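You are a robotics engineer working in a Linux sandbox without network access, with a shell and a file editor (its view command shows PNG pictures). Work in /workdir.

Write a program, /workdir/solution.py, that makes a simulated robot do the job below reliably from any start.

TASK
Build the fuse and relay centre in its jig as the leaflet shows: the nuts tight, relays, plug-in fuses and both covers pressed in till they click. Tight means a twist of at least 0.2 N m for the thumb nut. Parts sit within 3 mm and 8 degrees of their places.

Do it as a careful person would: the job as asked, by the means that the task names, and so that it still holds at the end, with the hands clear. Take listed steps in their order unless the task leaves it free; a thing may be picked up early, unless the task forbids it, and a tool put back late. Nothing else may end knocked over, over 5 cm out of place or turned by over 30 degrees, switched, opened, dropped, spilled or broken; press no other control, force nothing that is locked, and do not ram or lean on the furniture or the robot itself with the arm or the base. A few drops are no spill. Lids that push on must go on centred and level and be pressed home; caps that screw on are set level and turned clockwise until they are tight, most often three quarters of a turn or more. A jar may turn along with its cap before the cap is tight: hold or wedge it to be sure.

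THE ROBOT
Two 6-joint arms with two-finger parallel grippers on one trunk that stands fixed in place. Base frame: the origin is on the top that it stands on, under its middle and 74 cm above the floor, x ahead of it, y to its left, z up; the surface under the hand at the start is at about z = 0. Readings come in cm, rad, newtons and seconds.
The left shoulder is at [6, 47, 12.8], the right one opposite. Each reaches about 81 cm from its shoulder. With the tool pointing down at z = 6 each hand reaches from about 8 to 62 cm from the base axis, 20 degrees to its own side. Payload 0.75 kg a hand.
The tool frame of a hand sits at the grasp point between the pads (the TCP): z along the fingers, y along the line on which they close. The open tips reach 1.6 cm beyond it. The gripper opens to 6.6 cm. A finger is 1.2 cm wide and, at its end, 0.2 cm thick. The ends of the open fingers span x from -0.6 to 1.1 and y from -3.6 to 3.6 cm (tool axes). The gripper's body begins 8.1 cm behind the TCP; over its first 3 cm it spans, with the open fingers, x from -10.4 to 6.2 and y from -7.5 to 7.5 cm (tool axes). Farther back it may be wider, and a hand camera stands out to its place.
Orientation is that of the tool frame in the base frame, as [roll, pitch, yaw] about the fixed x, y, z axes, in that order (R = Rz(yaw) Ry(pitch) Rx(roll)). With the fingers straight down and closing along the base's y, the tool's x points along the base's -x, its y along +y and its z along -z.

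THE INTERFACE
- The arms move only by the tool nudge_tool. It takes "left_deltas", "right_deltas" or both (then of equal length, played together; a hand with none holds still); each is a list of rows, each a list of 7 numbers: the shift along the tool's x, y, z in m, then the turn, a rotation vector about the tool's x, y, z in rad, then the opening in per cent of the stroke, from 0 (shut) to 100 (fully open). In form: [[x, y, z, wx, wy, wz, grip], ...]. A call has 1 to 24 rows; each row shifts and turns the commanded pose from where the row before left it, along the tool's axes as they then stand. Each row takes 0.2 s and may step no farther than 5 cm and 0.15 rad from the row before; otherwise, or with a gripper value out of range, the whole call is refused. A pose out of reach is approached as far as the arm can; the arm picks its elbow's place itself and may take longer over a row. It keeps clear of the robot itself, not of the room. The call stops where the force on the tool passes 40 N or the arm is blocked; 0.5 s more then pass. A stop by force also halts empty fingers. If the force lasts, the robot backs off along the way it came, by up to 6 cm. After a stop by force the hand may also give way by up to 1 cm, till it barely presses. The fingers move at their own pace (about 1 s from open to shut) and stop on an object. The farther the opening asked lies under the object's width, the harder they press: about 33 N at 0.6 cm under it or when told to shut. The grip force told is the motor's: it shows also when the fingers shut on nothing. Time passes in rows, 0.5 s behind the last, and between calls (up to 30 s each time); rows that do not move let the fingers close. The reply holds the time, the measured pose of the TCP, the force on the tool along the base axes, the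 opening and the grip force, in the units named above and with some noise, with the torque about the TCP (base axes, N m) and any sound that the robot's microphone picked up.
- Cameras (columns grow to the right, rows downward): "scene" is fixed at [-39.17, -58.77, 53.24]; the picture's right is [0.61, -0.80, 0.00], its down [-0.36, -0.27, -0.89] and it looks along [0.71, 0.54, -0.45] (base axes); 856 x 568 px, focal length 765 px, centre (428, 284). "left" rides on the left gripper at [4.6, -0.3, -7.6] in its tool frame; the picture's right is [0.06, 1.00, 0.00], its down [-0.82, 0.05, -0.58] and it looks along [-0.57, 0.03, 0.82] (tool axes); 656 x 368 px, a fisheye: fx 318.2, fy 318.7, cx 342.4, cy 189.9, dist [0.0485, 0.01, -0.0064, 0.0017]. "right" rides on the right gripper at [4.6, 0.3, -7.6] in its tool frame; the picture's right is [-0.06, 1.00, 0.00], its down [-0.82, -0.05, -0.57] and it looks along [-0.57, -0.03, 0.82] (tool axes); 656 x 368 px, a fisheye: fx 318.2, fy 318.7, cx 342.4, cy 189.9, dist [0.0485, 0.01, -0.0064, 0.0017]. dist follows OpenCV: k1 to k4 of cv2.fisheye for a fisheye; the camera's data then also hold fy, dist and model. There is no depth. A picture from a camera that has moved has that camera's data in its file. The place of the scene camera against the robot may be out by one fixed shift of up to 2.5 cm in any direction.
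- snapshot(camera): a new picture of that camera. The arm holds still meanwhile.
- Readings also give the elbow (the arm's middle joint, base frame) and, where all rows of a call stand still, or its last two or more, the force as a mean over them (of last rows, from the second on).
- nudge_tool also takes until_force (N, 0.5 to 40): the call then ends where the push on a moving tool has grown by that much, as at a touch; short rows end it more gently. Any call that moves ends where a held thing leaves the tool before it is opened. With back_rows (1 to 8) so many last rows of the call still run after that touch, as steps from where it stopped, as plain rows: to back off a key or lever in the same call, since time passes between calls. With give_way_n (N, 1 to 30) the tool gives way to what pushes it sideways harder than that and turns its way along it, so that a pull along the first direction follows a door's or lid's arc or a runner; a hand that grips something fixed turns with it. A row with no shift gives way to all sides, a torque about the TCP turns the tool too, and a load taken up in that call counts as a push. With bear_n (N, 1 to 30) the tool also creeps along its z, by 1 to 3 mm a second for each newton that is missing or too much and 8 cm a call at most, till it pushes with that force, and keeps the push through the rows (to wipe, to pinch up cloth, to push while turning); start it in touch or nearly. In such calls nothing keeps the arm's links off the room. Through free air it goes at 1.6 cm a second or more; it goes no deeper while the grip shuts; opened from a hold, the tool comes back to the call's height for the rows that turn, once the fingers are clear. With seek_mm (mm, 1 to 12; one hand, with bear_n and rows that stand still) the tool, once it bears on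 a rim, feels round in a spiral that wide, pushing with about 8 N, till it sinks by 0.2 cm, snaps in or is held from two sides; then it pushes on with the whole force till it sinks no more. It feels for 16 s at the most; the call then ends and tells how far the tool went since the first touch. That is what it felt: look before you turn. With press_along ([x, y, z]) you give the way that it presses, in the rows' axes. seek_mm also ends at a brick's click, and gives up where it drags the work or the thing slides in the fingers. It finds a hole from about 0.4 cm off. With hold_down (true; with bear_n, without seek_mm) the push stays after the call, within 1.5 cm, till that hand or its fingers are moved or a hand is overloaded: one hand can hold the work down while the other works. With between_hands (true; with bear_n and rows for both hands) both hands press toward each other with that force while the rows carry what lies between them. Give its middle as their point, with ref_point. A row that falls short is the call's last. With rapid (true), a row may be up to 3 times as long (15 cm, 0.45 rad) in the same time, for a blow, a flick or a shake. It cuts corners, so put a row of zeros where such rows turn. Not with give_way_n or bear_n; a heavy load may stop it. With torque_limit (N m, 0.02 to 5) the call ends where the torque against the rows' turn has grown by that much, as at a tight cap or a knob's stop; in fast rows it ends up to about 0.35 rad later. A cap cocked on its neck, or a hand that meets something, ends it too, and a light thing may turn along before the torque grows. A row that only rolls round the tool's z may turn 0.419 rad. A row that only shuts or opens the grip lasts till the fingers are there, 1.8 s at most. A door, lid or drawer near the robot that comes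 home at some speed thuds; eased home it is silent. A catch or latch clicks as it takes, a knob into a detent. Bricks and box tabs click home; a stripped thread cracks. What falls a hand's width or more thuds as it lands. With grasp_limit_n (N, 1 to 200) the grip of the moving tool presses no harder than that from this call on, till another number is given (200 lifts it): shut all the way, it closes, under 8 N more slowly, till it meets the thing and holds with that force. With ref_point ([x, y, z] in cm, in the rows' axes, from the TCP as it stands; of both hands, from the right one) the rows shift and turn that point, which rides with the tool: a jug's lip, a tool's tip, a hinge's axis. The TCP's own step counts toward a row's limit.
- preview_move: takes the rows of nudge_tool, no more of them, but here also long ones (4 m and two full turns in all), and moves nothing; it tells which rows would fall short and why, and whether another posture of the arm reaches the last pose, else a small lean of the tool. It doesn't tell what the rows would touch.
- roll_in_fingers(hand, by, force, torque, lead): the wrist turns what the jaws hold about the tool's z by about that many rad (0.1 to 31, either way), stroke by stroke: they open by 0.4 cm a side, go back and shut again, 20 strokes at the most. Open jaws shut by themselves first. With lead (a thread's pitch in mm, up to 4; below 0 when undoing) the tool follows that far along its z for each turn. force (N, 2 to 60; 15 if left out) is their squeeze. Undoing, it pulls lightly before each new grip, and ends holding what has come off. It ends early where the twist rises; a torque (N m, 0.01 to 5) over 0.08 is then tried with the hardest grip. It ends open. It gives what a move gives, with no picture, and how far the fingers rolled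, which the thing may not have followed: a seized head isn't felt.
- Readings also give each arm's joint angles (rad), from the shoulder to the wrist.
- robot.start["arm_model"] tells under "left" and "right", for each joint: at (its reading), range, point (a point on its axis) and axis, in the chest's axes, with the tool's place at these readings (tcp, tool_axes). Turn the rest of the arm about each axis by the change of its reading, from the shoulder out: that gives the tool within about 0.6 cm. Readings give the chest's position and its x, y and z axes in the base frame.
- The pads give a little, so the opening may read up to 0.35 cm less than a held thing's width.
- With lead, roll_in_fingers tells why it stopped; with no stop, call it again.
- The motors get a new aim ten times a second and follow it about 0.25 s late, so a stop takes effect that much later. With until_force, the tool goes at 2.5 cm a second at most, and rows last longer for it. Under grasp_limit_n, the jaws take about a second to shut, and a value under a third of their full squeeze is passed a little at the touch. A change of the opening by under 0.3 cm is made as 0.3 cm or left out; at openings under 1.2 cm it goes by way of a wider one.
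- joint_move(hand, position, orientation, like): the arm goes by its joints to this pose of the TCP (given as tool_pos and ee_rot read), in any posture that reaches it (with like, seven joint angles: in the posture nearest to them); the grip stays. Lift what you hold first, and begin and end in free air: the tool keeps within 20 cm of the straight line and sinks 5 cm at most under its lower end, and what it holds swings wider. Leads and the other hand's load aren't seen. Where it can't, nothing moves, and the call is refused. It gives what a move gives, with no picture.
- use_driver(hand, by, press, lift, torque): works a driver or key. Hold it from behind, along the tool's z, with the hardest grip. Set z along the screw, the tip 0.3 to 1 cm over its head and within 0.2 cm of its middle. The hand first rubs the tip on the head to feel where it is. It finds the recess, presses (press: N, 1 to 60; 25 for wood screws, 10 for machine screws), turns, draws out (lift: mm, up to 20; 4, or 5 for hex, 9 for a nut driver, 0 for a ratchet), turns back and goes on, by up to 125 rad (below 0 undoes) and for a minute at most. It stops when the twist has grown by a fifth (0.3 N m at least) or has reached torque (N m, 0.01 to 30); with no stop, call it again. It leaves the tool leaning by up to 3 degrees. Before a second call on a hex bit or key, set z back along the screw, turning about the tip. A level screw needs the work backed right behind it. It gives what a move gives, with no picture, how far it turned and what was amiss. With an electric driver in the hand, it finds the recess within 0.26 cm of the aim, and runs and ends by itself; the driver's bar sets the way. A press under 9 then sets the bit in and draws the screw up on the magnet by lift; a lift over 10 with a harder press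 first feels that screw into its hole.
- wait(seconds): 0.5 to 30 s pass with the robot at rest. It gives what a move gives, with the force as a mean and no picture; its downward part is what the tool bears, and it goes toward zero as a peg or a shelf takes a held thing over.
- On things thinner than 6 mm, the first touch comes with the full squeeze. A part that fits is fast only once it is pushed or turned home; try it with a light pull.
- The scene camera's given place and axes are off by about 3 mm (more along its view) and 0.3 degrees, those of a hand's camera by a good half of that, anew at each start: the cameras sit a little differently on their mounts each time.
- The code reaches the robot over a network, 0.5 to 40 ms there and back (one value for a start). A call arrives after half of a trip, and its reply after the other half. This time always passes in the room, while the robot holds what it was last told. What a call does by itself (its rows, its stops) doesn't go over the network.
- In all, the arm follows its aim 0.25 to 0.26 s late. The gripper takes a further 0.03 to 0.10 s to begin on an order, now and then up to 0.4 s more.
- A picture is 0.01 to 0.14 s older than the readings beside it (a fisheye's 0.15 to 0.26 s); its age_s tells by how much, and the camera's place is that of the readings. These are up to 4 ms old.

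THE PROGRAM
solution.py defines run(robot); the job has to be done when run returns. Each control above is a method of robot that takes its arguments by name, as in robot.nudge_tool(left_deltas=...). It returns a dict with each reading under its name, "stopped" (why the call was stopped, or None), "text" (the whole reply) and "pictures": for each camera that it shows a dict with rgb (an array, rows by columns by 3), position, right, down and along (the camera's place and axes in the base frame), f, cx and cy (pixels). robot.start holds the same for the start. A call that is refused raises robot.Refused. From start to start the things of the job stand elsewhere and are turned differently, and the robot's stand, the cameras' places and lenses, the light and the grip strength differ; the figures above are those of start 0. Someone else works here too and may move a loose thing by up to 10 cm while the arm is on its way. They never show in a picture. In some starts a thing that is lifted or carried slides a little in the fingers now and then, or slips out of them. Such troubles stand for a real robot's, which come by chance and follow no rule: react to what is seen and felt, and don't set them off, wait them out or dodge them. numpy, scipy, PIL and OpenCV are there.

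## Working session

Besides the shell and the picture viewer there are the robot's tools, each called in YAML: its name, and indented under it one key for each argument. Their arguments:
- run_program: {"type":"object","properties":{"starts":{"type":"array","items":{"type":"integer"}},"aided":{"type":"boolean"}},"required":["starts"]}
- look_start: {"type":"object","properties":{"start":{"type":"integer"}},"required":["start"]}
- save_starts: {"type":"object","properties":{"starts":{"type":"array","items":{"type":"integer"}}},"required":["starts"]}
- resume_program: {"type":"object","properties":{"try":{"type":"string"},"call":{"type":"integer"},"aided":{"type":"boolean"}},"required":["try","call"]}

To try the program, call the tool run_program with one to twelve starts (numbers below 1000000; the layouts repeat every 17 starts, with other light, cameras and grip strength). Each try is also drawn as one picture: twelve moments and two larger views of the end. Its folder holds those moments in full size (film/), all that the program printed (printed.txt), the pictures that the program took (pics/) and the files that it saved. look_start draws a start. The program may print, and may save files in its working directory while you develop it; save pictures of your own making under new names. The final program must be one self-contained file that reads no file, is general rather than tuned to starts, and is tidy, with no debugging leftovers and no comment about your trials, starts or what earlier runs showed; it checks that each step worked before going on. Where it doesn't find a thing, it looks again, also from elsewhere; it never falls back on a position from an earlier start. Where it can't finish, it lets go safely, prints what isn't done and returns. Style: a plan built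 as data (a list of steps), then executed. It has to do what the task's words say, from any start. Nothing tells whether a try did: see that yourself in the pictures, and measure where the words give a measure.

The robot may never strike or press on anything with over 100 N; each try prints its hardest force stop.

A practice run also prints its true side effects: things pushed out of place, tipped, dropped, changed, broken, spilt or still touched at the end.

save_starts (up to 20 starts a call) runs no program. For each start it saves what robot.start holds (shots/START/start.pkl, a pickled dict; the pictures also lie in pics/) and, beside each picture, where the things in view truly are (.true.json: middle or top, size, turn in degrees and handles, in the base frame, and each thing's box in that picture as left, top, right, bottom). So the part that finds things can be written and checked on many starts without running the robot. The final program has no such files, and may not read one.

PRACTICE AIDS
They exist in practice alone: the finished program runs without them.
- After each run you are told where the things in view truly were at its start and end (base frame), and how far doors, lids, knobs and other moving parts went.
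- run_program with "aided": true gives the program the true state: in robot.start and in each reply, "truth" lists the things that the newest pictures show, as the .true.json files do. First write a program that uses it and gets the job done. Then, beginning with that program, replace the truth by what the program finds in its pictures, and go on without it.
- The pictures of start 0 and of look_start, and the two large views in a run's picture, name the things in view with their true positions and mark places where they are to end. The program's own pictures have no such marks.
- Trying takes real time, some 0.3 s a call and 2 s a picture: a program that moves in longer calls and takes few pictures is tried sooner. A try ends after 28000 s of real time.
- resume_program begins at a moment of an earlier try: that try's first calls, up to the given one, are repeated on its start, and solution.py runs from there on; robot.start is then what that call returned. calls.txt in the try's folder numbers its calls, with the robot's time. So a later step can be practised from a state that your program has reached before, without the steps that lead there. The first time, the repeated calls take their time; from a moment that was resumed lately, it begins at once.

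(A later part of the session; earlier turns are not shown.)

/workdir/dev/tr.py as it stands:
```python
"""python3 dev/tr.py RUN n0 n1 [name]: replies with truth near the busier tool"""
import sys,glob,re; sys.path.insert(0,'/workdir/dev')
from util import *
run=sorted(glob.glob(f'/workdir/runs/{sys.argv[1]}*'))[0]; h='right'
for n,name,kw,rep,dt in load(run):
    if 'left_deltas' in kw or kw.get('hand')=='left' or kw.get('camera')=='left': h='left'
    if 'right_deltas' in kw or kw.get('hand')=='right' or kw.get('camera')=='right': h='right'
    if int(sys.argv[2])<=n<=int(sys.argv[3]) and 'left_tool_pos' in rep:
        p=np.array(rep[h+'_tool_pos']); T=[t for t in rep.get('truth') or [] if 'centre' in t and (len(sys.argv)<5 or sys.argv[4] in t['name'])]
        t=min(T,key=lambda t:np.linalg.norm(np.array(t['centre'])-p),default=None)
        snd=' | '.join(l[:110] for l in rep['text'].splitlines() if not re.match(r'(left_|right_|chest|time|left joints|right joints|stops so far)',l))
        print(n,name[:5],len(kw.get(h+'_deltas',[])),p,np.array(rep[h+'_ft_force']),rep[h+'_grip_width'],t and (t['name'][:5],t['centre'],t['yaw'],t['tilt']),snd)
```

```bash
cd /workdir; grep -E "examine|push|move |way |measure|TROU" runs/038_start13/log.txt | cut -c1-150; python3 dev/tr.py 038_start13 168 178 strip | cut -c1-160
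```

```text
 159   examine 150 A strip fuse 2 [13.61 13.36  0.83] up [-0.01  0.99 -0.13] score 0.57 doubt 0.79 odd 0.00
 162   examine 150 A strip fuse 3 [13.61 13.32  0.82] up [ 0.    0.99 -0.11] score 0.55 doubt 0.75 odd 0.00
 162    way [ 0.7 -3.9  0. ] cost 1.4 room 0.73 5.8
 162   push 150 A strip fuse [ 0.7 -3.9  0. ]
 173    pushed 5.8 1.25 [ 0.16  0.06 -0.01] [-1.4  8.3  0. ]
 182   examine 150 A strip fuse 2 [13.73 10.11  0.78] up [-0.02  0.99 -0.14] score 0.56 doubt 0.80 odd 0.50
 185   examine 150 A strip fuse 3 [13.77 10.09  0.95] up [ 0.02  0.99 -0.13] score 0.52 doubt 0.58 odd 0.00
 185    way [ 0.3 -2.   0. ] cost 0.1 room 1.26 0.0
 185   push 150 A strip fuse [ 0.3 -2.   0. ]
 196    pushed 0.0 0.0 [ 0.28  0.27 -0.05] [-1.1  5.7  0.6]
 205   examine 150 A strip fuse 2 [13.47  8.84  0.88] up [-0.08  1.   -0.02] score 0.60 doubt 0.94 odd 0.07
 208   examine 150 A strip fuse 3 [13.49  8.75  1.08] up [-0.01  1.   -0.02] score 0.51 doubt 0.84 odd 0.00
 208    way [-1.5 -1.3  0. ] cost 0.0 room 2.79 0.0
 208   push 150 A strip fuse [-1.5 -1.3  0. ]
 219    pushed 0.0 0.0 [ 0.16  0.13 -0.01] [-0.1  7.   0.8]
 228   examine 150 A strip fuse 2 [11.71  7.46  0.58] up [-0.02  0.01 -1.  ] score 0.60 doubt 0.77 odd 0.00
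 231   examine 150 A strip fuse 3 [11.7   7.46  0.61] up [-0.   -0.02 -1.  ] score 0.59 doubt 0.69 odd 0.00
 231   move False left cost 21.11 tilts 1 0 width 1.62 [46.3 46.   1.6]
 262   examine 150 A strip fuse 2 [45.95 46.04  0.7 ] up [ 0.01  0.08 -1.  ] score 0.62 doubt 0.76 odd 0.00
 265   examine 150 A strip fuse 3 [45.95 46.02  0.79] up [ 0.    0.05 -1.  ] score 0.60 doubt 0.68 odd 0.00
 265   move False left cost 21.21 tilts 3 0 width 1.62 [46.3 46.   1.7]
 296   examine 150 A strip fuse 2 [46.06 46.04  0.75] up [ 0.01 -0.01 -1.  ] score 0.64 doubt 0.77 odd 0.00
 299   examine 150 A strip fuse 3 [46.08 46.    0.78] up [ 0.    0.05 -1.  ] score 0.61 doubt 0.68 odd 0.00
 299   move False left cost 21.20 tilts 3 0 width 1.62 [46.3 46.   1.7]
 324   TROUBLE 150 A strip fuse there is no way to take it
 332   examine 150 A strip fuse 2 [46.09 46.06  0.78] up [ 0.  -0.1 -1. ] score 0.64 doubt 0.78 odd 0.00
 335   examine 150 A strip fuse 3 [46.1  45.97  0.83] up [ 0.    0.05 -1.  ] score 0.62 doubt 0.68 odd 0.00
 335   move False left cost 21.20 tilts 3 0 width 1.62 [46.3 46.   1.7]
 366   examine 150 A strip fuse 2 [46.03 46.08  0.77] up [ 0.   -0.02 -1.  ] score 0.60 doubt 0.72 odd 0.00
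 369   examine 150 A strip fuse 3 [46.04 45.99  0.81] up [-0.    0.05 -1.  ] score 0.61 doubt 0.66 odd 0.00
 369   move False left cost 21.21 tilts 3 0 width 1.62 [46.3 46.   1.7]
 400   examine 150 A strip fuse 2 [46.06 45.9   0.71] up [ 0.01 -0.03 -1.  ] score 0.63 doubt 0.74 odd 0.00
 403   examine 150 A strip fuse 3 [46.06 45.84  0.79] up [ 0.    0.06 -1.  ] score 0.61 doubt 0.70 odd 0.00
 403   move False left cost 21.21 tilts 3 0 width 1.62 [46.3 46.   1.7]
 434   examine 150 A strip fuse 2 [46.12 46.03  0.74] up [ 0.01  0.07 -1.  ] score 0.63 doubt 0.75 odd 0.00
 437   examine 150 A strip fuse 3 [46.14 46.01  0.79] up [ 0.    0.06 -1.  ] score 0.61 doubt 0.69 odd 0.00
 437   move False left cost 21.21 tilts 4 0 width 1.62 [46.3 46.   1.7]
 468   examine 150 A strip fuse 2 [45.93 45.83  0.74] up [ 0.   -0.02 -1.  ] score 0.63 doubt 0.75 odd 0.00
 471   examine 150 A strip fuse 3 [45.94 45.8   0.79] up [-0.    0.05 -1.  ] score 0.61 doubt 0.70 odd 0.00
 471   move False left cost 21.20 tilts 3 0 width 1.62 [46.3 46.   1.7]
 502   examine 150 A strip fuse 2 [45.88 45.9   0.7 ] up [ 0.01  0.07 -1.  ] score 0.62 doubt 0.79 odd 0.00
 505   examine 150 A strip fuse 3 [45.87 45.88  0.78] up [ 0.    0.06 -1.  ] score 0.60 doubt 0.68 odd 0.00
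 505   move False left cost 21.21 tilts 4 0 width 1.62 [46.3 46.   1.7]
 530   TROUBLE 150 A strip fuse there is no way to take it
 538   examine 150 A strip fuse 2 [46.15 45.9   0.75] up [ 0.01 -0.1  -1.  ] score 0.63 doubt 0.74 odd 0.00
 541   examine 150 A strip fuse 3 [46.15 45.82  0.8 ] up [ 0.01  0.06 -1.  ] score 0.61 doubt 0.67 odd 0.00
 541   move False left cost 21.21 tilts 4 0 width 1.62 [46.3 46.   1.7]
 572   examine 150 A strip fuse 2 [45.96 46.02  0.74] up [ 0.   -0.01 -1.  ] score 0.64 doubt 0.77 odd 0.00
 575   examine 150 A strip fuse 3 [45.97 45.99  0.78] up [ 0.    0.05 -1.  ] score 0.62 doubt 0.70 odd 0.00
 575   move False left cost 21.20 tilts 3 0 width 1.62 [46.3 46.   1.7]
 606   examine 150 A strip fuse 2 [46.22 46.07  0.73] up [ 0.01 -0.12 -0.99] score 0.66 doubt 0.76 odd 0.00
 609   examine 150 A strip fuse 3 [46.23 45.98  0.79] up [ 0.01  0.05 -1.  ] score 0.62 doubt 0.67 odd 0.00
 609   move False left cost 21.20 tilts 3 0 width 1.62 [46.3 46.   1.7]
 640   examine 150 A strip fuse 2 [46.13 46.03  0.67] up [ 0.01 -0.1  -0.99] score 0.62 doubt 0.75 odd 0.00
 643   examine 150 A strip fuse 3 [46.14 45.95  0.81] up [-0.    0.04 -1.  ] score 0.61 doubt 0.69 odd 0.00
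 643   move False left cost 21.11 tilts 2 0 width 1.62 [46.3 46.   1.6]
 674   examine 150 A strip fuse 2 [46.11 46.06  0.73] up [ 0.01 -0.12 -0.99] score 0.64 doubt 0.77 odd 0.00
 677   examine 150 A strip fuse 3 [46.12 45.99  0.77] up [ 0.    0.04 -1.  ] score 0.61 doubt 0.67 odd 0.00
 677   move False left cost 21.11 tilts 2 0 width 1.62 [46.3 46.   1.6]
 708   examine 150 A strip fuse 2 [46.04 45.98  0.73] up [ 0. -0. -1.] score 0.64 doubt 0.73 odd 0.00
 711   examine 150 A strip fuse 3 [46.05 45.94  0.77] up [ 0.    0.05 -1.  ] score 0.62 doubt 0.69 odd 0.00
 711   move False left cost 21.21 tilts 3 0 width 1.62 [46.3 46.   1.7]
 736   TROUBLE 150 A strip fuse there is no way to take it
 744   examine 150 A strip fuse 2 [46.11 45.93  0.75] up [ 0.   -0.01 -1.  ] score 0.64 doubt 0.77 odd 0.00
 747   examine 150 A strip fuse 3 [46.12 45.89  0.8 ] up [ 0.    0.05 -1.  ] score 0.61 doubt 0.69 odd 0.00
 747   move False left cost 21.20 tilts 3 0 width 1.62 [46.3 46.   1.7]
 778   examine 150 A strip fuse 2 [46.11 45.96  0.73] up [ 0.   -0.04 -1.  ] score 0.64 doubt 0.76 odd 0.00
 781   examine 150 A strip fuse 3 [46.11 45.91  0.79] up [-0.    0.05 -1.  ] score 0.61 doubt 0.67 odd 0.00
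 781   move False left cost 21.20 tilts 3 0 width 1.62 [46.3 46.   1.7]
 812   examine 150 A strip fuse 2 [46.06 45.85  0.73] up [ 0.01 -0.01 -1.  ] score 0.65 doubt 0.75 odd 0.00
 815   examine 150 A strip fuse 3 [46.06 45.81  0.8 ] up [ 0.    0.04 -1.  ] score 0.62 doubt 0.70 odd 0.00
 815   move False left cost 21.20 tilts 2 0 width 1.62 [46.3 46.   1.7]
 846   examine 150 A strip fuse 2 [46.13 45.95  0.71] up [ 0.   -0.12 -0.99] score 0.65 doubt 0.76 odd 0.00
 849   examine 150 A strip fuse 3 [46.13 45.87  0.79] up [ 0.    0.05 -1.  ] score 0.62 doubt 0.67 odd 0.00
 849   move False left cost 21.20 tilts 3 0 width 1.62 [46.3 46.   1.7]
 880   examine 150 A strip fuse 2 [46.06 45.91  0.75] up [ 0.01 -0.02 -1.  ] score 0.63 doubt 0.73 odd 0.00
 883   examine 150 A strip fuse 3 [46.07 45.86  0.8 ] up [ 0.    0.06 -1.  ] score 0.61 doubt 0.71 odd 0.00
 883   move False left cost 21.21 tilts 3 0 width 1.62 [46.3 46.   1.7]
 914   examine 150 A strip fuse 2 [46.05 45.97  0.74] up [ 0.01 -0.05 -1.  ] score 0.65 doubt 0.73 odd 0.00
 917   examine 150 A strip fuse 3 [46.06 45.91  0.8 ] up [ 0.    0.04 -1.  ] score 0.63 doubt 0.68 odd 0.00
 917   move False left cost 21.11 tilts 3 0 width 1.62 [46.3 46.   1.6]
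 942   TROUBLE 150 A strip fuse there is no way to take it
 950   examine 150 A strip fuse 2 [46.1  46.08  0.78] up [ 0.  0. -1.] score 0.62 doubt 0.78 odd 0.00
 953   examine 150 A strip fuse 3 [46.12 46.04  0.8 ] up [ 0.    0.05 -1.  ] score 0.61 doubt 0.69 odd 0.00
 953   move False left cost 21.20 tilts 3 0 width 1.62 [46.3 46.   1.7]
 984   examine 150 A strip fuse 2 [46.02 45.95  0.71] up [ 0.   -0.03 -1.  ] score 0.63 doubt 0.77 odd 0.00
 987   examine 150 A strip fuse 3 [46.04 45.89  0.79] up [ 0.    0.05 -1.  ] score 0.61 doubt 0.67 odd 0.00
 987   move False left cost 21.20 tilts 3 0 width 1.62 [46.3 46.   1.7]
1018   examine 150 A strip fuse 2 [45.93 46.04  0.73] up [ 0.   -0.12 -0.99] score 0.65 doubt 0.74 odd 0.00
1021   examine 150 A strip fuse 3 [45.93 45.96  0.78] up [ 0.    0.04 -1.  ] score 0.62 doubt 0.68 odd 0.00
1021   move False left cost 21.11 tilts 2 0 width 1.62 [46.3 46.   1.6]
1052   examine 150 A strip fuse 2 [46.   46.06  0.75] up [ 0.   -0.03 -1.  ] score 0.65 doubt 0.76 odd 0.00
1055   examine 150 A strip fuse 3 [46.   46.01  0.81] up [ 0.    0.04 -1.  ] score 0.62 doubt 0.67 odd 0.00
1055   move False left cost 21.11 tilts 2 0 width 1.62 [46.3 46.   1.6]
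1086   examine 150 A strip fuse 2 [46.12 46.02  0.71] up [ 0.    0.07 -1.  ] score 0.62 doubt 0.75 odd 0.00
1089   examine 150 A strip fuse 3 [46.12 46.    0.81] up [-0.    0.05 -1.  ] score 0.60 doubt 0.68 odd 0.00
1089   move False left cost 21.21 tilts 3 0 width 1.62 [46.3 46.   1.7]
1120   examine 150 A strip fuse 2 [46.08 45.91  0.75] up [ 0.01  0.06 -1.  ] score 0.64 doubt 0.72 odd 0.00
1123   examine 150 A strip fuse 3 [46.09 45.9   0.79] up [ 0.    0.05 -1.  ] score 0.62 doubt 0.68 odd 0.00
1123   move False left cost 21.21 tilts 3 0 width 1.62 [46.3 46.   1.7]
1148   TROUBLE 150 A strip fuse there is no way to take it
1156   examine 150 A strip fuse 2 [46.07 46.25  0.73] up [ 0.   -0.12 -0.99] score 0.64 doubt 0.75 odd 0.00
1159   examine 150 A strip fuse 3 [46.08 46.16  0.8 ] up [ 0.    0.04 -1.  ] score 0.62 doubt 0.66 odd 0.00
1159   move False left cost 21.11 tilts 2 0 width 1.62 [46.3 46.   1.6]
1190   examine 150 A strip fuse 2 [45.97 45.97  0.72] up [ 0.01 -0.1  -0.99] score 0.62 doubt 0.73 odd 0.00
1193   examine 150 A strip fuse 3 [45.98 45.89  0.79] up [ 0.    0.06 -1.  ] score 0.61 doubt 0.68 odd 0.00
1193   move False left cost 21.21 tilts 3 0 width 1.62 [46.3 46.   1.7]
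1224   examine 150 A strip fuse 2 [45.99 45.95  0.73] up [ 0.01 -0.11 -0.99] score 0.64 doubt 0.57 odd 0.00
1224   move False left cost 21.18 tilts 3 0 width 1.62 [46.3 46.   1.6]
1255   examine 150 A strip fuse 2 [45.95 46.13  0.72] up [ 0.01 -0.02 -1.  ] score 0.64 doubt 0.75 odd 0.00
1258   examine 150 A strip fuse 3 [45.96 46.07  0.84] up [-0.    0.04 -1.  ] score 0.62 doubt 0.68 odd 0.00
1258   move False left cost 21.11 tilts 2 0 width 1.62 [46.3 46.   1.6]
1289   examine 150 A strip fuse 2 [46.16 45.96  0.73] up [ 0.01 -0.03 -1.  ] score 0.64 doubt 0.74 odd 0.00
1292   examine 150 A strip fuse 3 [46.17 45.91  0.82] up [ 0.    0.03 -1.  ] score 0.62 doubt 0.68 odd 0.00
1292   move False left cost 21.11 tilts 2 0 width 1.62 [46.3 46.   1.6]
1323   examine 150 A strip fuse 2 [46.06 46.03  0.7 ] up [ 0.01 -0.03 -1.  ] score 0.64 doubt 0.74 odd 0.00
1326   examine 150 A strip fuse 3 [46.07 45.98  0.78] up [ 0.    0.05 -1.  ] score 0.62 doubt 0.67 odd 0.00
1326   move False left cost 21.20 tilts 3 0 width 1.62 [46.3 46.   1.7]
1351   TROUBLE 150 A strip fuse there is no way to take it
1359   examine 150 A strip fuse 2 [46.06 45.87  0.73] up [ 0.01 -0.03 -1.  ] score 0.64 doubt 0.73 odd 0.00
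1362   examine 150 A strip fuse 3 [46.06 45.82  0.8 ] up [-0.    0.05 -1.  ] score 0.62 doubt 0.69 odd 0.00
1362   move False left cost 21.21 tilts 3 0 width 1.62 [46.3 46.   1.7]
1393   examine 150 A strip fuse 2 [45.93 45.97  0.72] up [ 0.01 -0.12 -0.99] score 0.65 doubt 0.74 odd 0.00
1396   examine 150 A strip fuse 3 [45.93 45.89  0.8 ] up [ 0.    0.06 -1.  ] score 0.62 doubt 0.68 odd 0.00
1396   move False left cost 21.21 tilts 3 0 width 1.62 [46.3 46.   1.7]
1427   examine 150 A strip fuse 2 [46.04 46.03  0.72] up [ 0.   -0.02 -1.  ] score 0.63 doubt 0.76 odd 0.00
1430   examine 150 A strip fuse 3 [46.05 45.96  0.77] up [ 0.    0.06 -1.  ] score 0.61 doubt 0.69 odd 0.00
1430   move False left cost 21.21 tilts 3 0 width 1.62 [46.3 46.   1.7]
1461   examine 150 A strip fuse 2 [46.01 46.03  0.72] up [ 0.01 -0.   -1.  ] score 0.63 doubt 0.75 odd 0.00
1464   examine 150 A strip fuse 3 [46.01 45.99  0.79] up [ 0.    0.04 -1.  ] score 0.62 doubt 0.67 odd 0.00
1464   move False left cost 21.20 tilts 3 0 width 1.62 [46.3 46.   1.7]
1495   examine 150 A strip fuse 2 [46.06 46.04  0.72] up [ 0.   -0.04 -1.  ] score 0.61 doubt 0.77 odd 0.00
1498   examine 150 A strip fuse 3 [46.08 45.97  0.85] up [ 0.    0.05 -1.  ] score 0.59 doubt 0.68 odd 0.00
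1498   move False left cost 21.21 tilts 3 0 width 1.62 [46.3 46.   1.7]
1529   examine 150 A strip fuse 2 [45.99 46.06  0.73] up [ 0.01  0.06 -1.  ] score 0.63 doubt 0.73 odd 0.00
1532   examine 150 A strip fuse 3 [46.   46.03  0.8 ] up [ 0.    0.05 -1.  ] score 0.61 doubt 0.70 odd 0.00
1532   move False left cost 21.21 tilts 3 0 width 1.62 [46.3 46.   1.7]
1557   TROUBLE 150 A strip fuse there is no way to take it
1565   examine 150 A strip fuse 2 [45.95 46.    0.73] up [ 0.01 -0.12 -0.99] score 0.62 doubt 0.72 odd 0.00
1568   examine 150 A strip fuse 3 [45.95 45.92  0.79] up [ 0.    0.06 -1.  ] score 0.61 doubt 0.68 odd 0.00
1568   move False left cost 21.21 tilts 3 0 width 1.62 [46.3 46.   1.7]
1599   examine 150 A strip fuse 2 [46.02 45.99  0.73] up [ 0.01 -0.02 -1.  ] score 0.65 doubt 0.75 odd 0.00
1602   examine 150 A strip fuse 3 [46.02 45.94  0.8 ] up [ 0.    0.06 -1.  ] score 0.62 doubt 0.68 odd 0.00
1602   move False left cost 21.21 tilts 3 0 width 1.62 [46.3 46.   1.7]
1633   examine 150 A strip fuse 2 [46.04 45.86  0.72] up [ 0.01 -0.05 -1.  ] score 0.63 doubt 0.76 odd 0.00
1636   examine 150 A strip fuse 3 [46.04 45.8   0.8 ] up [ 0.    0.05 -1.  ] score 0.61 doubt 0.68 odd 0.00
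1636   move False left cost 21.21 tilts 3 0 width 1.62 [46.3 46.   1.7]
1667   examine 150 A strip fuse 2 [46.05 46.12  0.73] up [ 0.   -0.03 -1.  ] score 0.63 doubt 0.77 odd 0.00
1670   examine 150 A strip fuse 3 [46.05 46.06  0.79] up [ 0.    0.06 -1.  ] score 0.61 doubt 0.69 odd 0.00
1670   move False left cost 21.21 tilts 3 0 width 1.62 [46.3 46.   1.7]
1701   examine 150 A strip fuse 2 [46.17 46.07  0.75] up [ 0.01 -0.02 -1.  ] score 0.65 doubt 0.73 odd 0.00
1704   examine 150 A strip fuse 3 [46.17 46.02  0.82] up [ 0.    0.04 -1.  ] score 0.63 doubt 0.69 odd 0.00
1704   move False left cost 21.11 tilts 2 0 width 1.62 [46.3 46.   1.6]
1735   examine 150 A strip fuse 2 [46.03 46.05  0.68] up [ 0.01  0.08 -1.  ] score 0.61 doubt 0.77 odd 0.00
1738   examine 150 A strip fuse 3 [46.06 46.01  0.82] up [ 0.    0.05 -1.  ] score 0.60 doubt 0.67 odd 0.00
1738   move False left cost 21.21 tilts 3 0 width 1.62 [46.3 46.   1.7]
1763   TROUBLE 150 A strip fuse there is no way to take it
1771   examine 150 A strip fuse 2 [45.98 45.84  0.71] up [ 0.01 -0.04 -1.  ] score 0.63 doubt 0.74 odd 0.00
1774   examine 150 A strip fuse 3 [45.97 45.79  0.78] up [ 0.    0.04 -1.  ] score 0.62 doubt 0.67 odd 0.00
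1774   move False left cost 21.11 tilts 3 0 width 1.62 [46.3 46.   1.6]
1805   examine 150 A strip fuse 2 [46.03 46.02  0.74] up [ 0.   -0.02 -1.  ] score 0.62 doubt 0.74 odd 0.00
1808   examine 150 A strip fuse 3 [46.03 45.99  0.79] up [-0.    0.04 -1.  ] score 0.61 doubt 0.68 odd 0.00
1808   move False left cost 21.11 tilts 2 0 width 1.62 [46.3 46.   1.6]
1839   examine 150 A strip fuse 2 [45.96 45.98  0.72] up [ 0.01 -0.08 -1.  ] score 0.61 doubt 0.76 odd 0.00
1842   examine 150 A strip fuse 3 [45.96 45.89  0.79] up [ 0.    0.06 -1.  ] score 0.60 doubt 0.70 odd 0.00
1842   move False left cost 21.21 tilts 3 0 width 1.62 [46.3 46.   1.7]
1873   examine 150 A strip fuse 2 [45.92 45.97  0.71] up [ 0.01 -0.02 -1.  ] score 0.62 doubt 0.78 odd 0.00
1876   examine 150 A strip fuse 3 [45.93 45.92  0.77] up [ 0.    0.05 -1.  ] score 0.61 doubt 0.68 odd 0.00
1876   move False left cost 21.21 tilts 3 0 width 1.62 [46.3 46.   1.7]
1907   examine 150 A strip fuse 2 [45.86 46.04  0.71] up [ 0.01 -0.11 -0.99] score 0.63 doubt 0.73 odd 0.00
1910   examine 150 A strip fuse 3 [45.86 45.94  0.78] up [ 0.    0.06 -1.  ] score 0.61 doubt 0.68 odd 0.00
1910   move False left cost 21.21 tilts 3 0 width 1.62 [46.3 46.   1.7]
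1941   examine 150 A strip fuse 2 [46.11 46.04  0.7 ] up [ 0.01 -0.06 -1.  ] score 0.63 doubt 0.78 odd 0.00
1944   examine 150 A strip fuse 3 [46.1  45.98  0.82] up [ 0.    0.05 -1.  ] score 0.60 doubt 0.68 odd 0.00
1944   move False left cost 21.20 tilts 3 0 width 1.62 [46.3 46.   1.7]
1969   TROUBLE 150 A strip fuse there is no way to take it
1977   examine 150 A strip fuse 2 [46.03 45.91  0.73] up [ 0.   -0.03 -1.  ] score 0.63 doubt 0.75 odd 0.00
1980   examine 150 A strip fuse 3 [46.03 45.85  0.83] up [-0.    0.04 -1.  ] score 0.61 doubt 0.68 odd 0.00
1980   move False left cost 21.20 tilts 3 0 width 1.62 [46.3 46.   1.7]
2011   examine 150 A strip fuse 2 [45.95 46.15  0.71] up [ 0.01 -0.01 -1.  ] score 0.62 doubt 0.77 odd 0.00
2014   examine 150 A strip fuse 3 [45.96 46.09  0.78] up [ 0.    0.07 -1.  ] score 0.61 doubt 0.67 odd 0.00
2014   move False left cost 21.21 tilts 4 0 width 1.62 [46.3 46.   1.7]
2045   examine 150 A strip fuse 2 [46.07 46.01  0.74] up [ 0.01 -0.02 -1.  ] score 0.63 doubt 0.75 odd 0.00
2048   examine 150 A strip fuse 3 [46.08 45.95  0.78] up [ 0.01  0.07 -1.  ] score 0.61 doubt 0.65 odd 0.00
2048   move False left cost 21.22 tilts 4 0 width 1.62 [46.3 46.   1.7]
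2079   examine 150 A strip fuse 2 [46.07 46.11  0.72] up [ 0.01 -0.05 -1.  ] score 0.63 doubt 0.77 odd 0.00
2082   examine 150 A strip fuse 3 [46.07 46.05  0.78] up [ 0.    0.06 -1.  ] score 0.60 doubt 0.68 odd 0.00
2082   move False left cost 21.21 tilts 4 0 width 1.62 [46.3 46.   1.7]
2113   examine 150 A strip fuse 2 [46.04 45.95  0.7 ] up [ 0.01  0.08 -1.  ] score 0.62 doubt 0.78 odd 0.00
2116   examine 150 A strip fuse 3 [46.04 45.93  0.79] up [ 0.    0.06 -1.  ] score 0.60 doubt 0.71 odd 0.00
2116   move False left cost 21.21 tilts 4 0 width 1.62 [46.3 46.   1.7]
2147   examine 150 A strip fuse 2 [45.92 46.03  0.75] up [ 0.01 -0.02 -1.  ] score 0.64 doubt 0.73 odd 0.00
2150   examine 150 A strip fuse 3 [45.91 45.99  0.8 ] up [ 0.    0.05 -1.  ] score 0.62 doubt 0.68 odd 0.00
2150   move False left cost 21.21 tilts 3 0 width 1.62 [46.3 46.   1.7]
2175   TROUBLE 150 A strip fuse there is no way to take it
2183   examine 150 A strip fuse 2 [45.96 46.09  0.69] up [ 0.01 -0.02 -1.  ] score 0.64 doubt 0.76 odd 0.00
2186   examine 150 A strip fuse 3 [45.96 46.05  0.78] up [ 0.    0.05 -1.  ] score 0.62 doubt 0.71 odd 0.00
2186   move False left cost 21.20 tilts 3 0 width 1.62 [46.3 46.   1.7]
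2217   examine 150 A strip fuse 2 [46.23 45.95  0.76] up [ 0.01 -0.02 -1.  ] score 0.62 doubt 0.75 odd 0.00
2220   examine 150 A strip fuse 3 [46.25 45.9   0.8 ] up [ 0.    0.05 -1.  ] score 0.61 doubt 0.67 odd 0.00
2220   move False left cost 21.21 tilts 3 0 width 1.62 [46.3 46.   1.7]
2251   examine 150 A strip fuse 2 [46.19 45.99  0.71] up [ 0.01 -0.04 -1.  ] score 0.61 doubt 0.78 odd 0.00
2254   examine 150 A strip fuse 3 [46.2  45.93  0.79] up [ 0.    0.07 -1.  ] score 0.59 doubt 0.68 odd 0.00
2254   move False left cost 21.22 tilts 4 0 width 1.62 [46.3 46.   1.7]
2285   examine 150 A strip fuse 2 [46.05 45.95  0.72] up [ 0.01 -0.04 -1.  ] score 0.62 doubt 0.75 odd 0.00
2288   examine 150 A strip fuse 3 [46.05 45.88  0.79] up [ 0.    0.06 -1.  ] score 0.61 doubt 0.70 odd 0.00
2288   move False left cost 21.21 tilts 4 0 width 1.62 [46.3 46.   1.7]
2319   examine 150 A strip fuse 2 [46.01 46.08  0.76] up [ 0.   -0.02 -1.  ] score 0.62 doubt 0.73 odd 0.00
2322   examine 150 A strip fuse 3 [46.03 46.03  0.8 ] up [ 0.    0.07 -1.  ] score 0.61 doubt 0.68 odd 0.00
2322   move False left cost 21.21 tilts 4 0 width 1.62 [46.3 46.   1.7]
2353   examine 150 A strip fuse 2 [45.95 46.07  0.72] up [ 0.01 -0.03 -1.  ] score 0.61 doubt 0.75 odd 0.00
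2356   examine 150 A strip fuse 3 [45.95 46.02  0.82] up [ 0.    0.05 -1.  ] score 0.60 doubt 0.70 odd 0.00
2356   move False left cost 21.20 tilts 3 0 width 1.62 [46.3 46.   1.7]
2381   TROUBLE 150 A strip fuse there is no way to take it
2389   examine 150 A strip fuse 2 [46.17 46.08  0.75] up [ 0.01  0.01 -1.  ] score 0.62 doubt 0.75 odd 0.00
2392   examine 150 A strip fuse 3 [46.18 46.06  0.79] up [ 0.    0.04 -1.  ] score 0.61 doubt 0.69 odd 0.00
2392   move False left cost 21.11 tilts 2 0 width 1.62 [46.3 46.   1.6]
2423   examine 150 A strip fuse 2 [46.07 45.88  0.76] up [ 0.01 -0.03 -1.  ] score 0.66 doubt 0.75 odd 0.00
2426   examine 150 A strip fuse 3 [46.07 45.85  0.81] up [ 0.    0.04 -1.  ] score 0.63 doubt 0.68 odd 0.00
2426   move False left cost 21.11 tilts 2 0 width 1.62 [46.3 46.   1.6]
2457   examine 150 A strip fuse 2 [46.06 46.07  0.73] up [ 0.   -0.05 -1.  ] score 0.62 doubt 0.77 odd 0.00
2460   examine 150 A strip fuse 3 [46.06 46.01  0.78] up [ 0.    0.05 -1.  ] score 0.60 doubt 0.68 odd 0.00
2460   move False left cost 21.21 tilts 3 0 width 1.62 [46.3 46.   1.7]
2491   examine 150 A strip fuse 2 [45.94 46.06  0.75] up [ 0.   -0.01 -1.  ] score 0.64 doubt 0.72 odd 0.00
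2491   move False left cost 21.09 tilts 0 0 width 1.62 [46.3 46.   1.6]
2522   examine 150 A strip fuse 2 [45.91 46.05  0.75] up [ 0.   -0.02 -1.  ] score 0.64 doubt 0.76 odd 0.00
2525   examine 150 A strip fuse 3 [45.92 46.    0.81] up [ 0.    0.05 -1.  ] score 0.61 doubt 0.70 odd 0.00
2525   move False left cost 21.21 tilts 3 0 width 1.62 [46.3 46.   1.7]
2556   examine 150 A strip fuse 2 [46.07 45.88  0.7 ] up [ 0.01  0.08 -1.  ] score 0.62 doubt 0.75 odd 0.00
2559   examine 150 A strip fuse 3 [46.08 45.85  0.8 ] up [ 0.    0.06 -1.  ] score 0.61 doubt 0.66 odd 0.00
2559   move False left cost 21.21 tilts 4 0 width 1.62 [46.3 46.   1.7]
2584   TROUBLE 150 A strip fuse there is no way to take it
2592   examine 150 A strip fuse 2 [45.97 45.99  0.69] up [ 0.01  0.08 -1.  ] score 0.66 doubt 0.77 odd 0.00
2595   examine 150 A strip fuse 3 [45.97 45.97  0.8 ] up [ 0.    0.07 -1.  ] score 0.63 doubt 0.72 odd 0.00
2595   move False left cost 21.21 tilts 4 0 width 1.62 [46.3 46.   1.7]
2626   examine 150 A strip fuse 2 [46.07 46.1   0.71] up [ 0.01  0.07 -1.  ] score 0.63 doubt 0.76 odd 0.00
2629   examine 150 A strip fuse 3 [46.07 46.08  0.79] up [ 0.    0.06 -1.  ] score 0.61 doubt 0.69 odd 0.00
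2629   move False left cost 21.21 tilts 4 0 width 1.62 [46.3 46.   1.7]
2660   examine 150 A strip fuse 2 [46.12 45.89  0.7 ] up [ 0.01 -0.03 -1.  ] score 0.63 doubt 0.77 odd 0.00
2663   examine 150 A strip fuse 3 [46.14 45.83  0.79] up [ 0.    0.05 -1.  ] score 0.61 doubt 0.67 odd 0.00
2663   move False left cost 21.20 tilts 3 0 width 1.62 [46.3 46.   1.7]
2694   examine 150 A strip fuse 2 [46.05 46.04  0.76] up [ 0.  -0.1 -1. ] score 0.65 doubt 0.76 odd 0.00
2697   examine 150 A strip fuse 3 [46.07 45.96  0.8 ] up [ 0.    0.05 -1.  ] score 0.61 doubt 0.68 odd 0.00
2697   move False left cost 21.21 tilts 3 0 width 1.62 [46.3 46.   1.7]
2728   examine 150 A strip fuse 2 [46.17 46.05  0.74] up [ 0.   -0.02 -1.  ] score 0.62 doubt 0.75 odd 0.00
2731   examine 150 A strip fuse 3 [46.19 46.    0.78] up [ 0.    0.05 -1.  ] score 0.61 doubt 0.66 odd 0.00
2731   move False left cost 21.21 tilts 3 0 width 1.62 [46.3 46.   1.7]
2762   examine 150 A strip fuse 2 [46.04 46.03  0.7 ] up [ 0.01  0.07 -1.  ] score 0.64 doubt 0.76 odd 0.00
2765   examine 150 A strip fuse 3 [46.05 46.    0.82] up [ 0.    0.05 -1.  ] score 0.61 doubt 0.71 odd 0.00
2765   move False left cost 21.21 tilts 3 0 width 1.62 [46.3 46.   1.7]
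2790   TROUBLE 150 A strip fuse there is no way to take it
2798   examine 150 A strip fuse 2 [46.09 46.04  0.77] up [ 0.   -0.04 -1.  ] score 0.64 doubt 0.72 odd 0.00
2801   examine 150 A strip fuse 3 [46.11 45.99  0.8 ] up [ 0.    0.05 -1.  ] score 0.62 doubt 0.68 odd 0.00
2801   move False left cost 21.20 tilts 3 0 width 1.62 [46.3 46.   1.7]
2832   examine 150 A strip fuse 2 [46.02 45.93  0.72] up [ 0.01  0.07 -1.  ] score 0.64 doubt 0.74 odd 0.00
2835   examine 150 A strip fuse 3 [46.03 45.91  0.81] up [ 0.    0.04 -1.  ] score 0.62 doubt 0.68 odd 0.00
2835   move False left cost 21.11 tilts 3 0 width 1.62 [46.3 46.   1.6]
2866   examine 150 A strip fuse 2 [46.26 46.06  0.76] up [ 0.   -0.04 -1.  ] score 0.63 doubt 0.74 odd 0.00
2869   examine 150 A strip fuse 3 [46.27 46.01  0.8 ] up [ 0.    0.06 -1.  ] score 0.61 doubt 0.68 odd 0.00
2869   move False left cost 21.21 tilts 4 0 width 1.62 [46.3 46.   1.7]
2900   examine 150 A strip fuse 2 [46.07 46.11  0.74] up [ 0.01 -0.05 -1.  ] score 0.60 doubt 0.73 odd 0.00
2903   examine 150 A strip fuse 3 [46.08 46.06  0.81] up [ 0.    0.04 -1.  ] score 0.59 doubt 0.69 odd 0.00
2903   move False left cost 21.11 tilts 3 0 width 1.62 [46.3 46.   1.6]
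2934   examine 150 A strip fuse 2 [46.04 46.    0.71] up [ 0.01  0.06 -1.  ] score 0.63 doubt 0.74 odd 0.00
2937   examine 150 A strip fuse 3 [46.04 45.98  0.79] up [ 0.    0.05 -1.  ] score 0.60 doubt 0.70 odd 0.00
2937   move False left cost 21.21 tilts 3 0 width 1.62 [46.3 46.   1.7]
2968   examine 150 A strip fuse 2 [46.01 46.08  0.72] up [ 0.01 -0.05 -1.  ] score 0.64 doubt 0.76 odd 0.00
2971   examine 150 A strip fuse 3 [46.01 46.02  0.79] up [ 0.    0.05 -1.  ] score 0.61 doubt 0.69 odd 0.00
2971   move False left cost 21.21 tilts 3 0 width 1.62 [46.3 46.   1.7]
2996   TROUBLE 150 A strip fuse there is no way to take it
2996 STOPPED 150 A strip fuse: there is no way to take it
168 nudge 1 [13.96 13.37  3.18] [ 1.6 -1.8  2.4] 5.81 ('strip', [13.2, 13.4, 0.9], 172.0, 93) 
169 nudge 1 [13.76 13.13  2.87] [-0.6  6.1  1.2] 5.81 ('strip', [13.2, 13.4, 0.9], 172.0, 93) 
170 nudge 1 [13.85 13.12  2.27] [-1.   5.8  0.8] 5.81 ('strip', [13.2, 13.4, 0.9], 172.0, 93) 
171 nudge 1 [13.85 13.1   1.88] [-0.7 -1.5  2.1] 5.81 ('strip', [13.2, 13.4, 0.9], 172.0, 93) 
172 nudge 1 [13.89 13.1   1.88] [ 0.2 -1.1  6.1] 1.28 ('strip', [12.7, 14.2, 0.9], 119.0, 91) 
173 nudge 7 [14.55  9.15  1.91] [-1.4  8.3  0. ] 1.25 ('strip', [13.4, 10.2, 1.0], 119.0, 91) 
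174 nudge 1 [14.48  9.08  1.93] [-0.3  3.9  1.2] 5.81 ('strip', [13.3, 10.2, 0.9], 119.0, 93) 
175 nudge 1 [14.35  9.54  1.83] [ 1.9 -7.6 -2. ] 5.81 ('strip', [13.3, 10.2, 0.9], 119.0, 93) 
176 nudge 3 [14.28  9.64  4.73] [ 0.1  1.6 -3.8] 5.81 ('strip', [13.3, 10.2, 0.9], 119.0, 93) 
177 nudge 3 [14.67  8.74  9.2 ] [ 0.3  1.3 -4.4] 6.6 ('strip', [13.3, 10.2, 0.9], 119.0, 93) 
178 wait 0 [14.68  8.74  9.26] [ 0.1 -0.9 -3.9] 6.6 ('strip', [13.3, 10.2, 0.9], 119.0, 93) 
```

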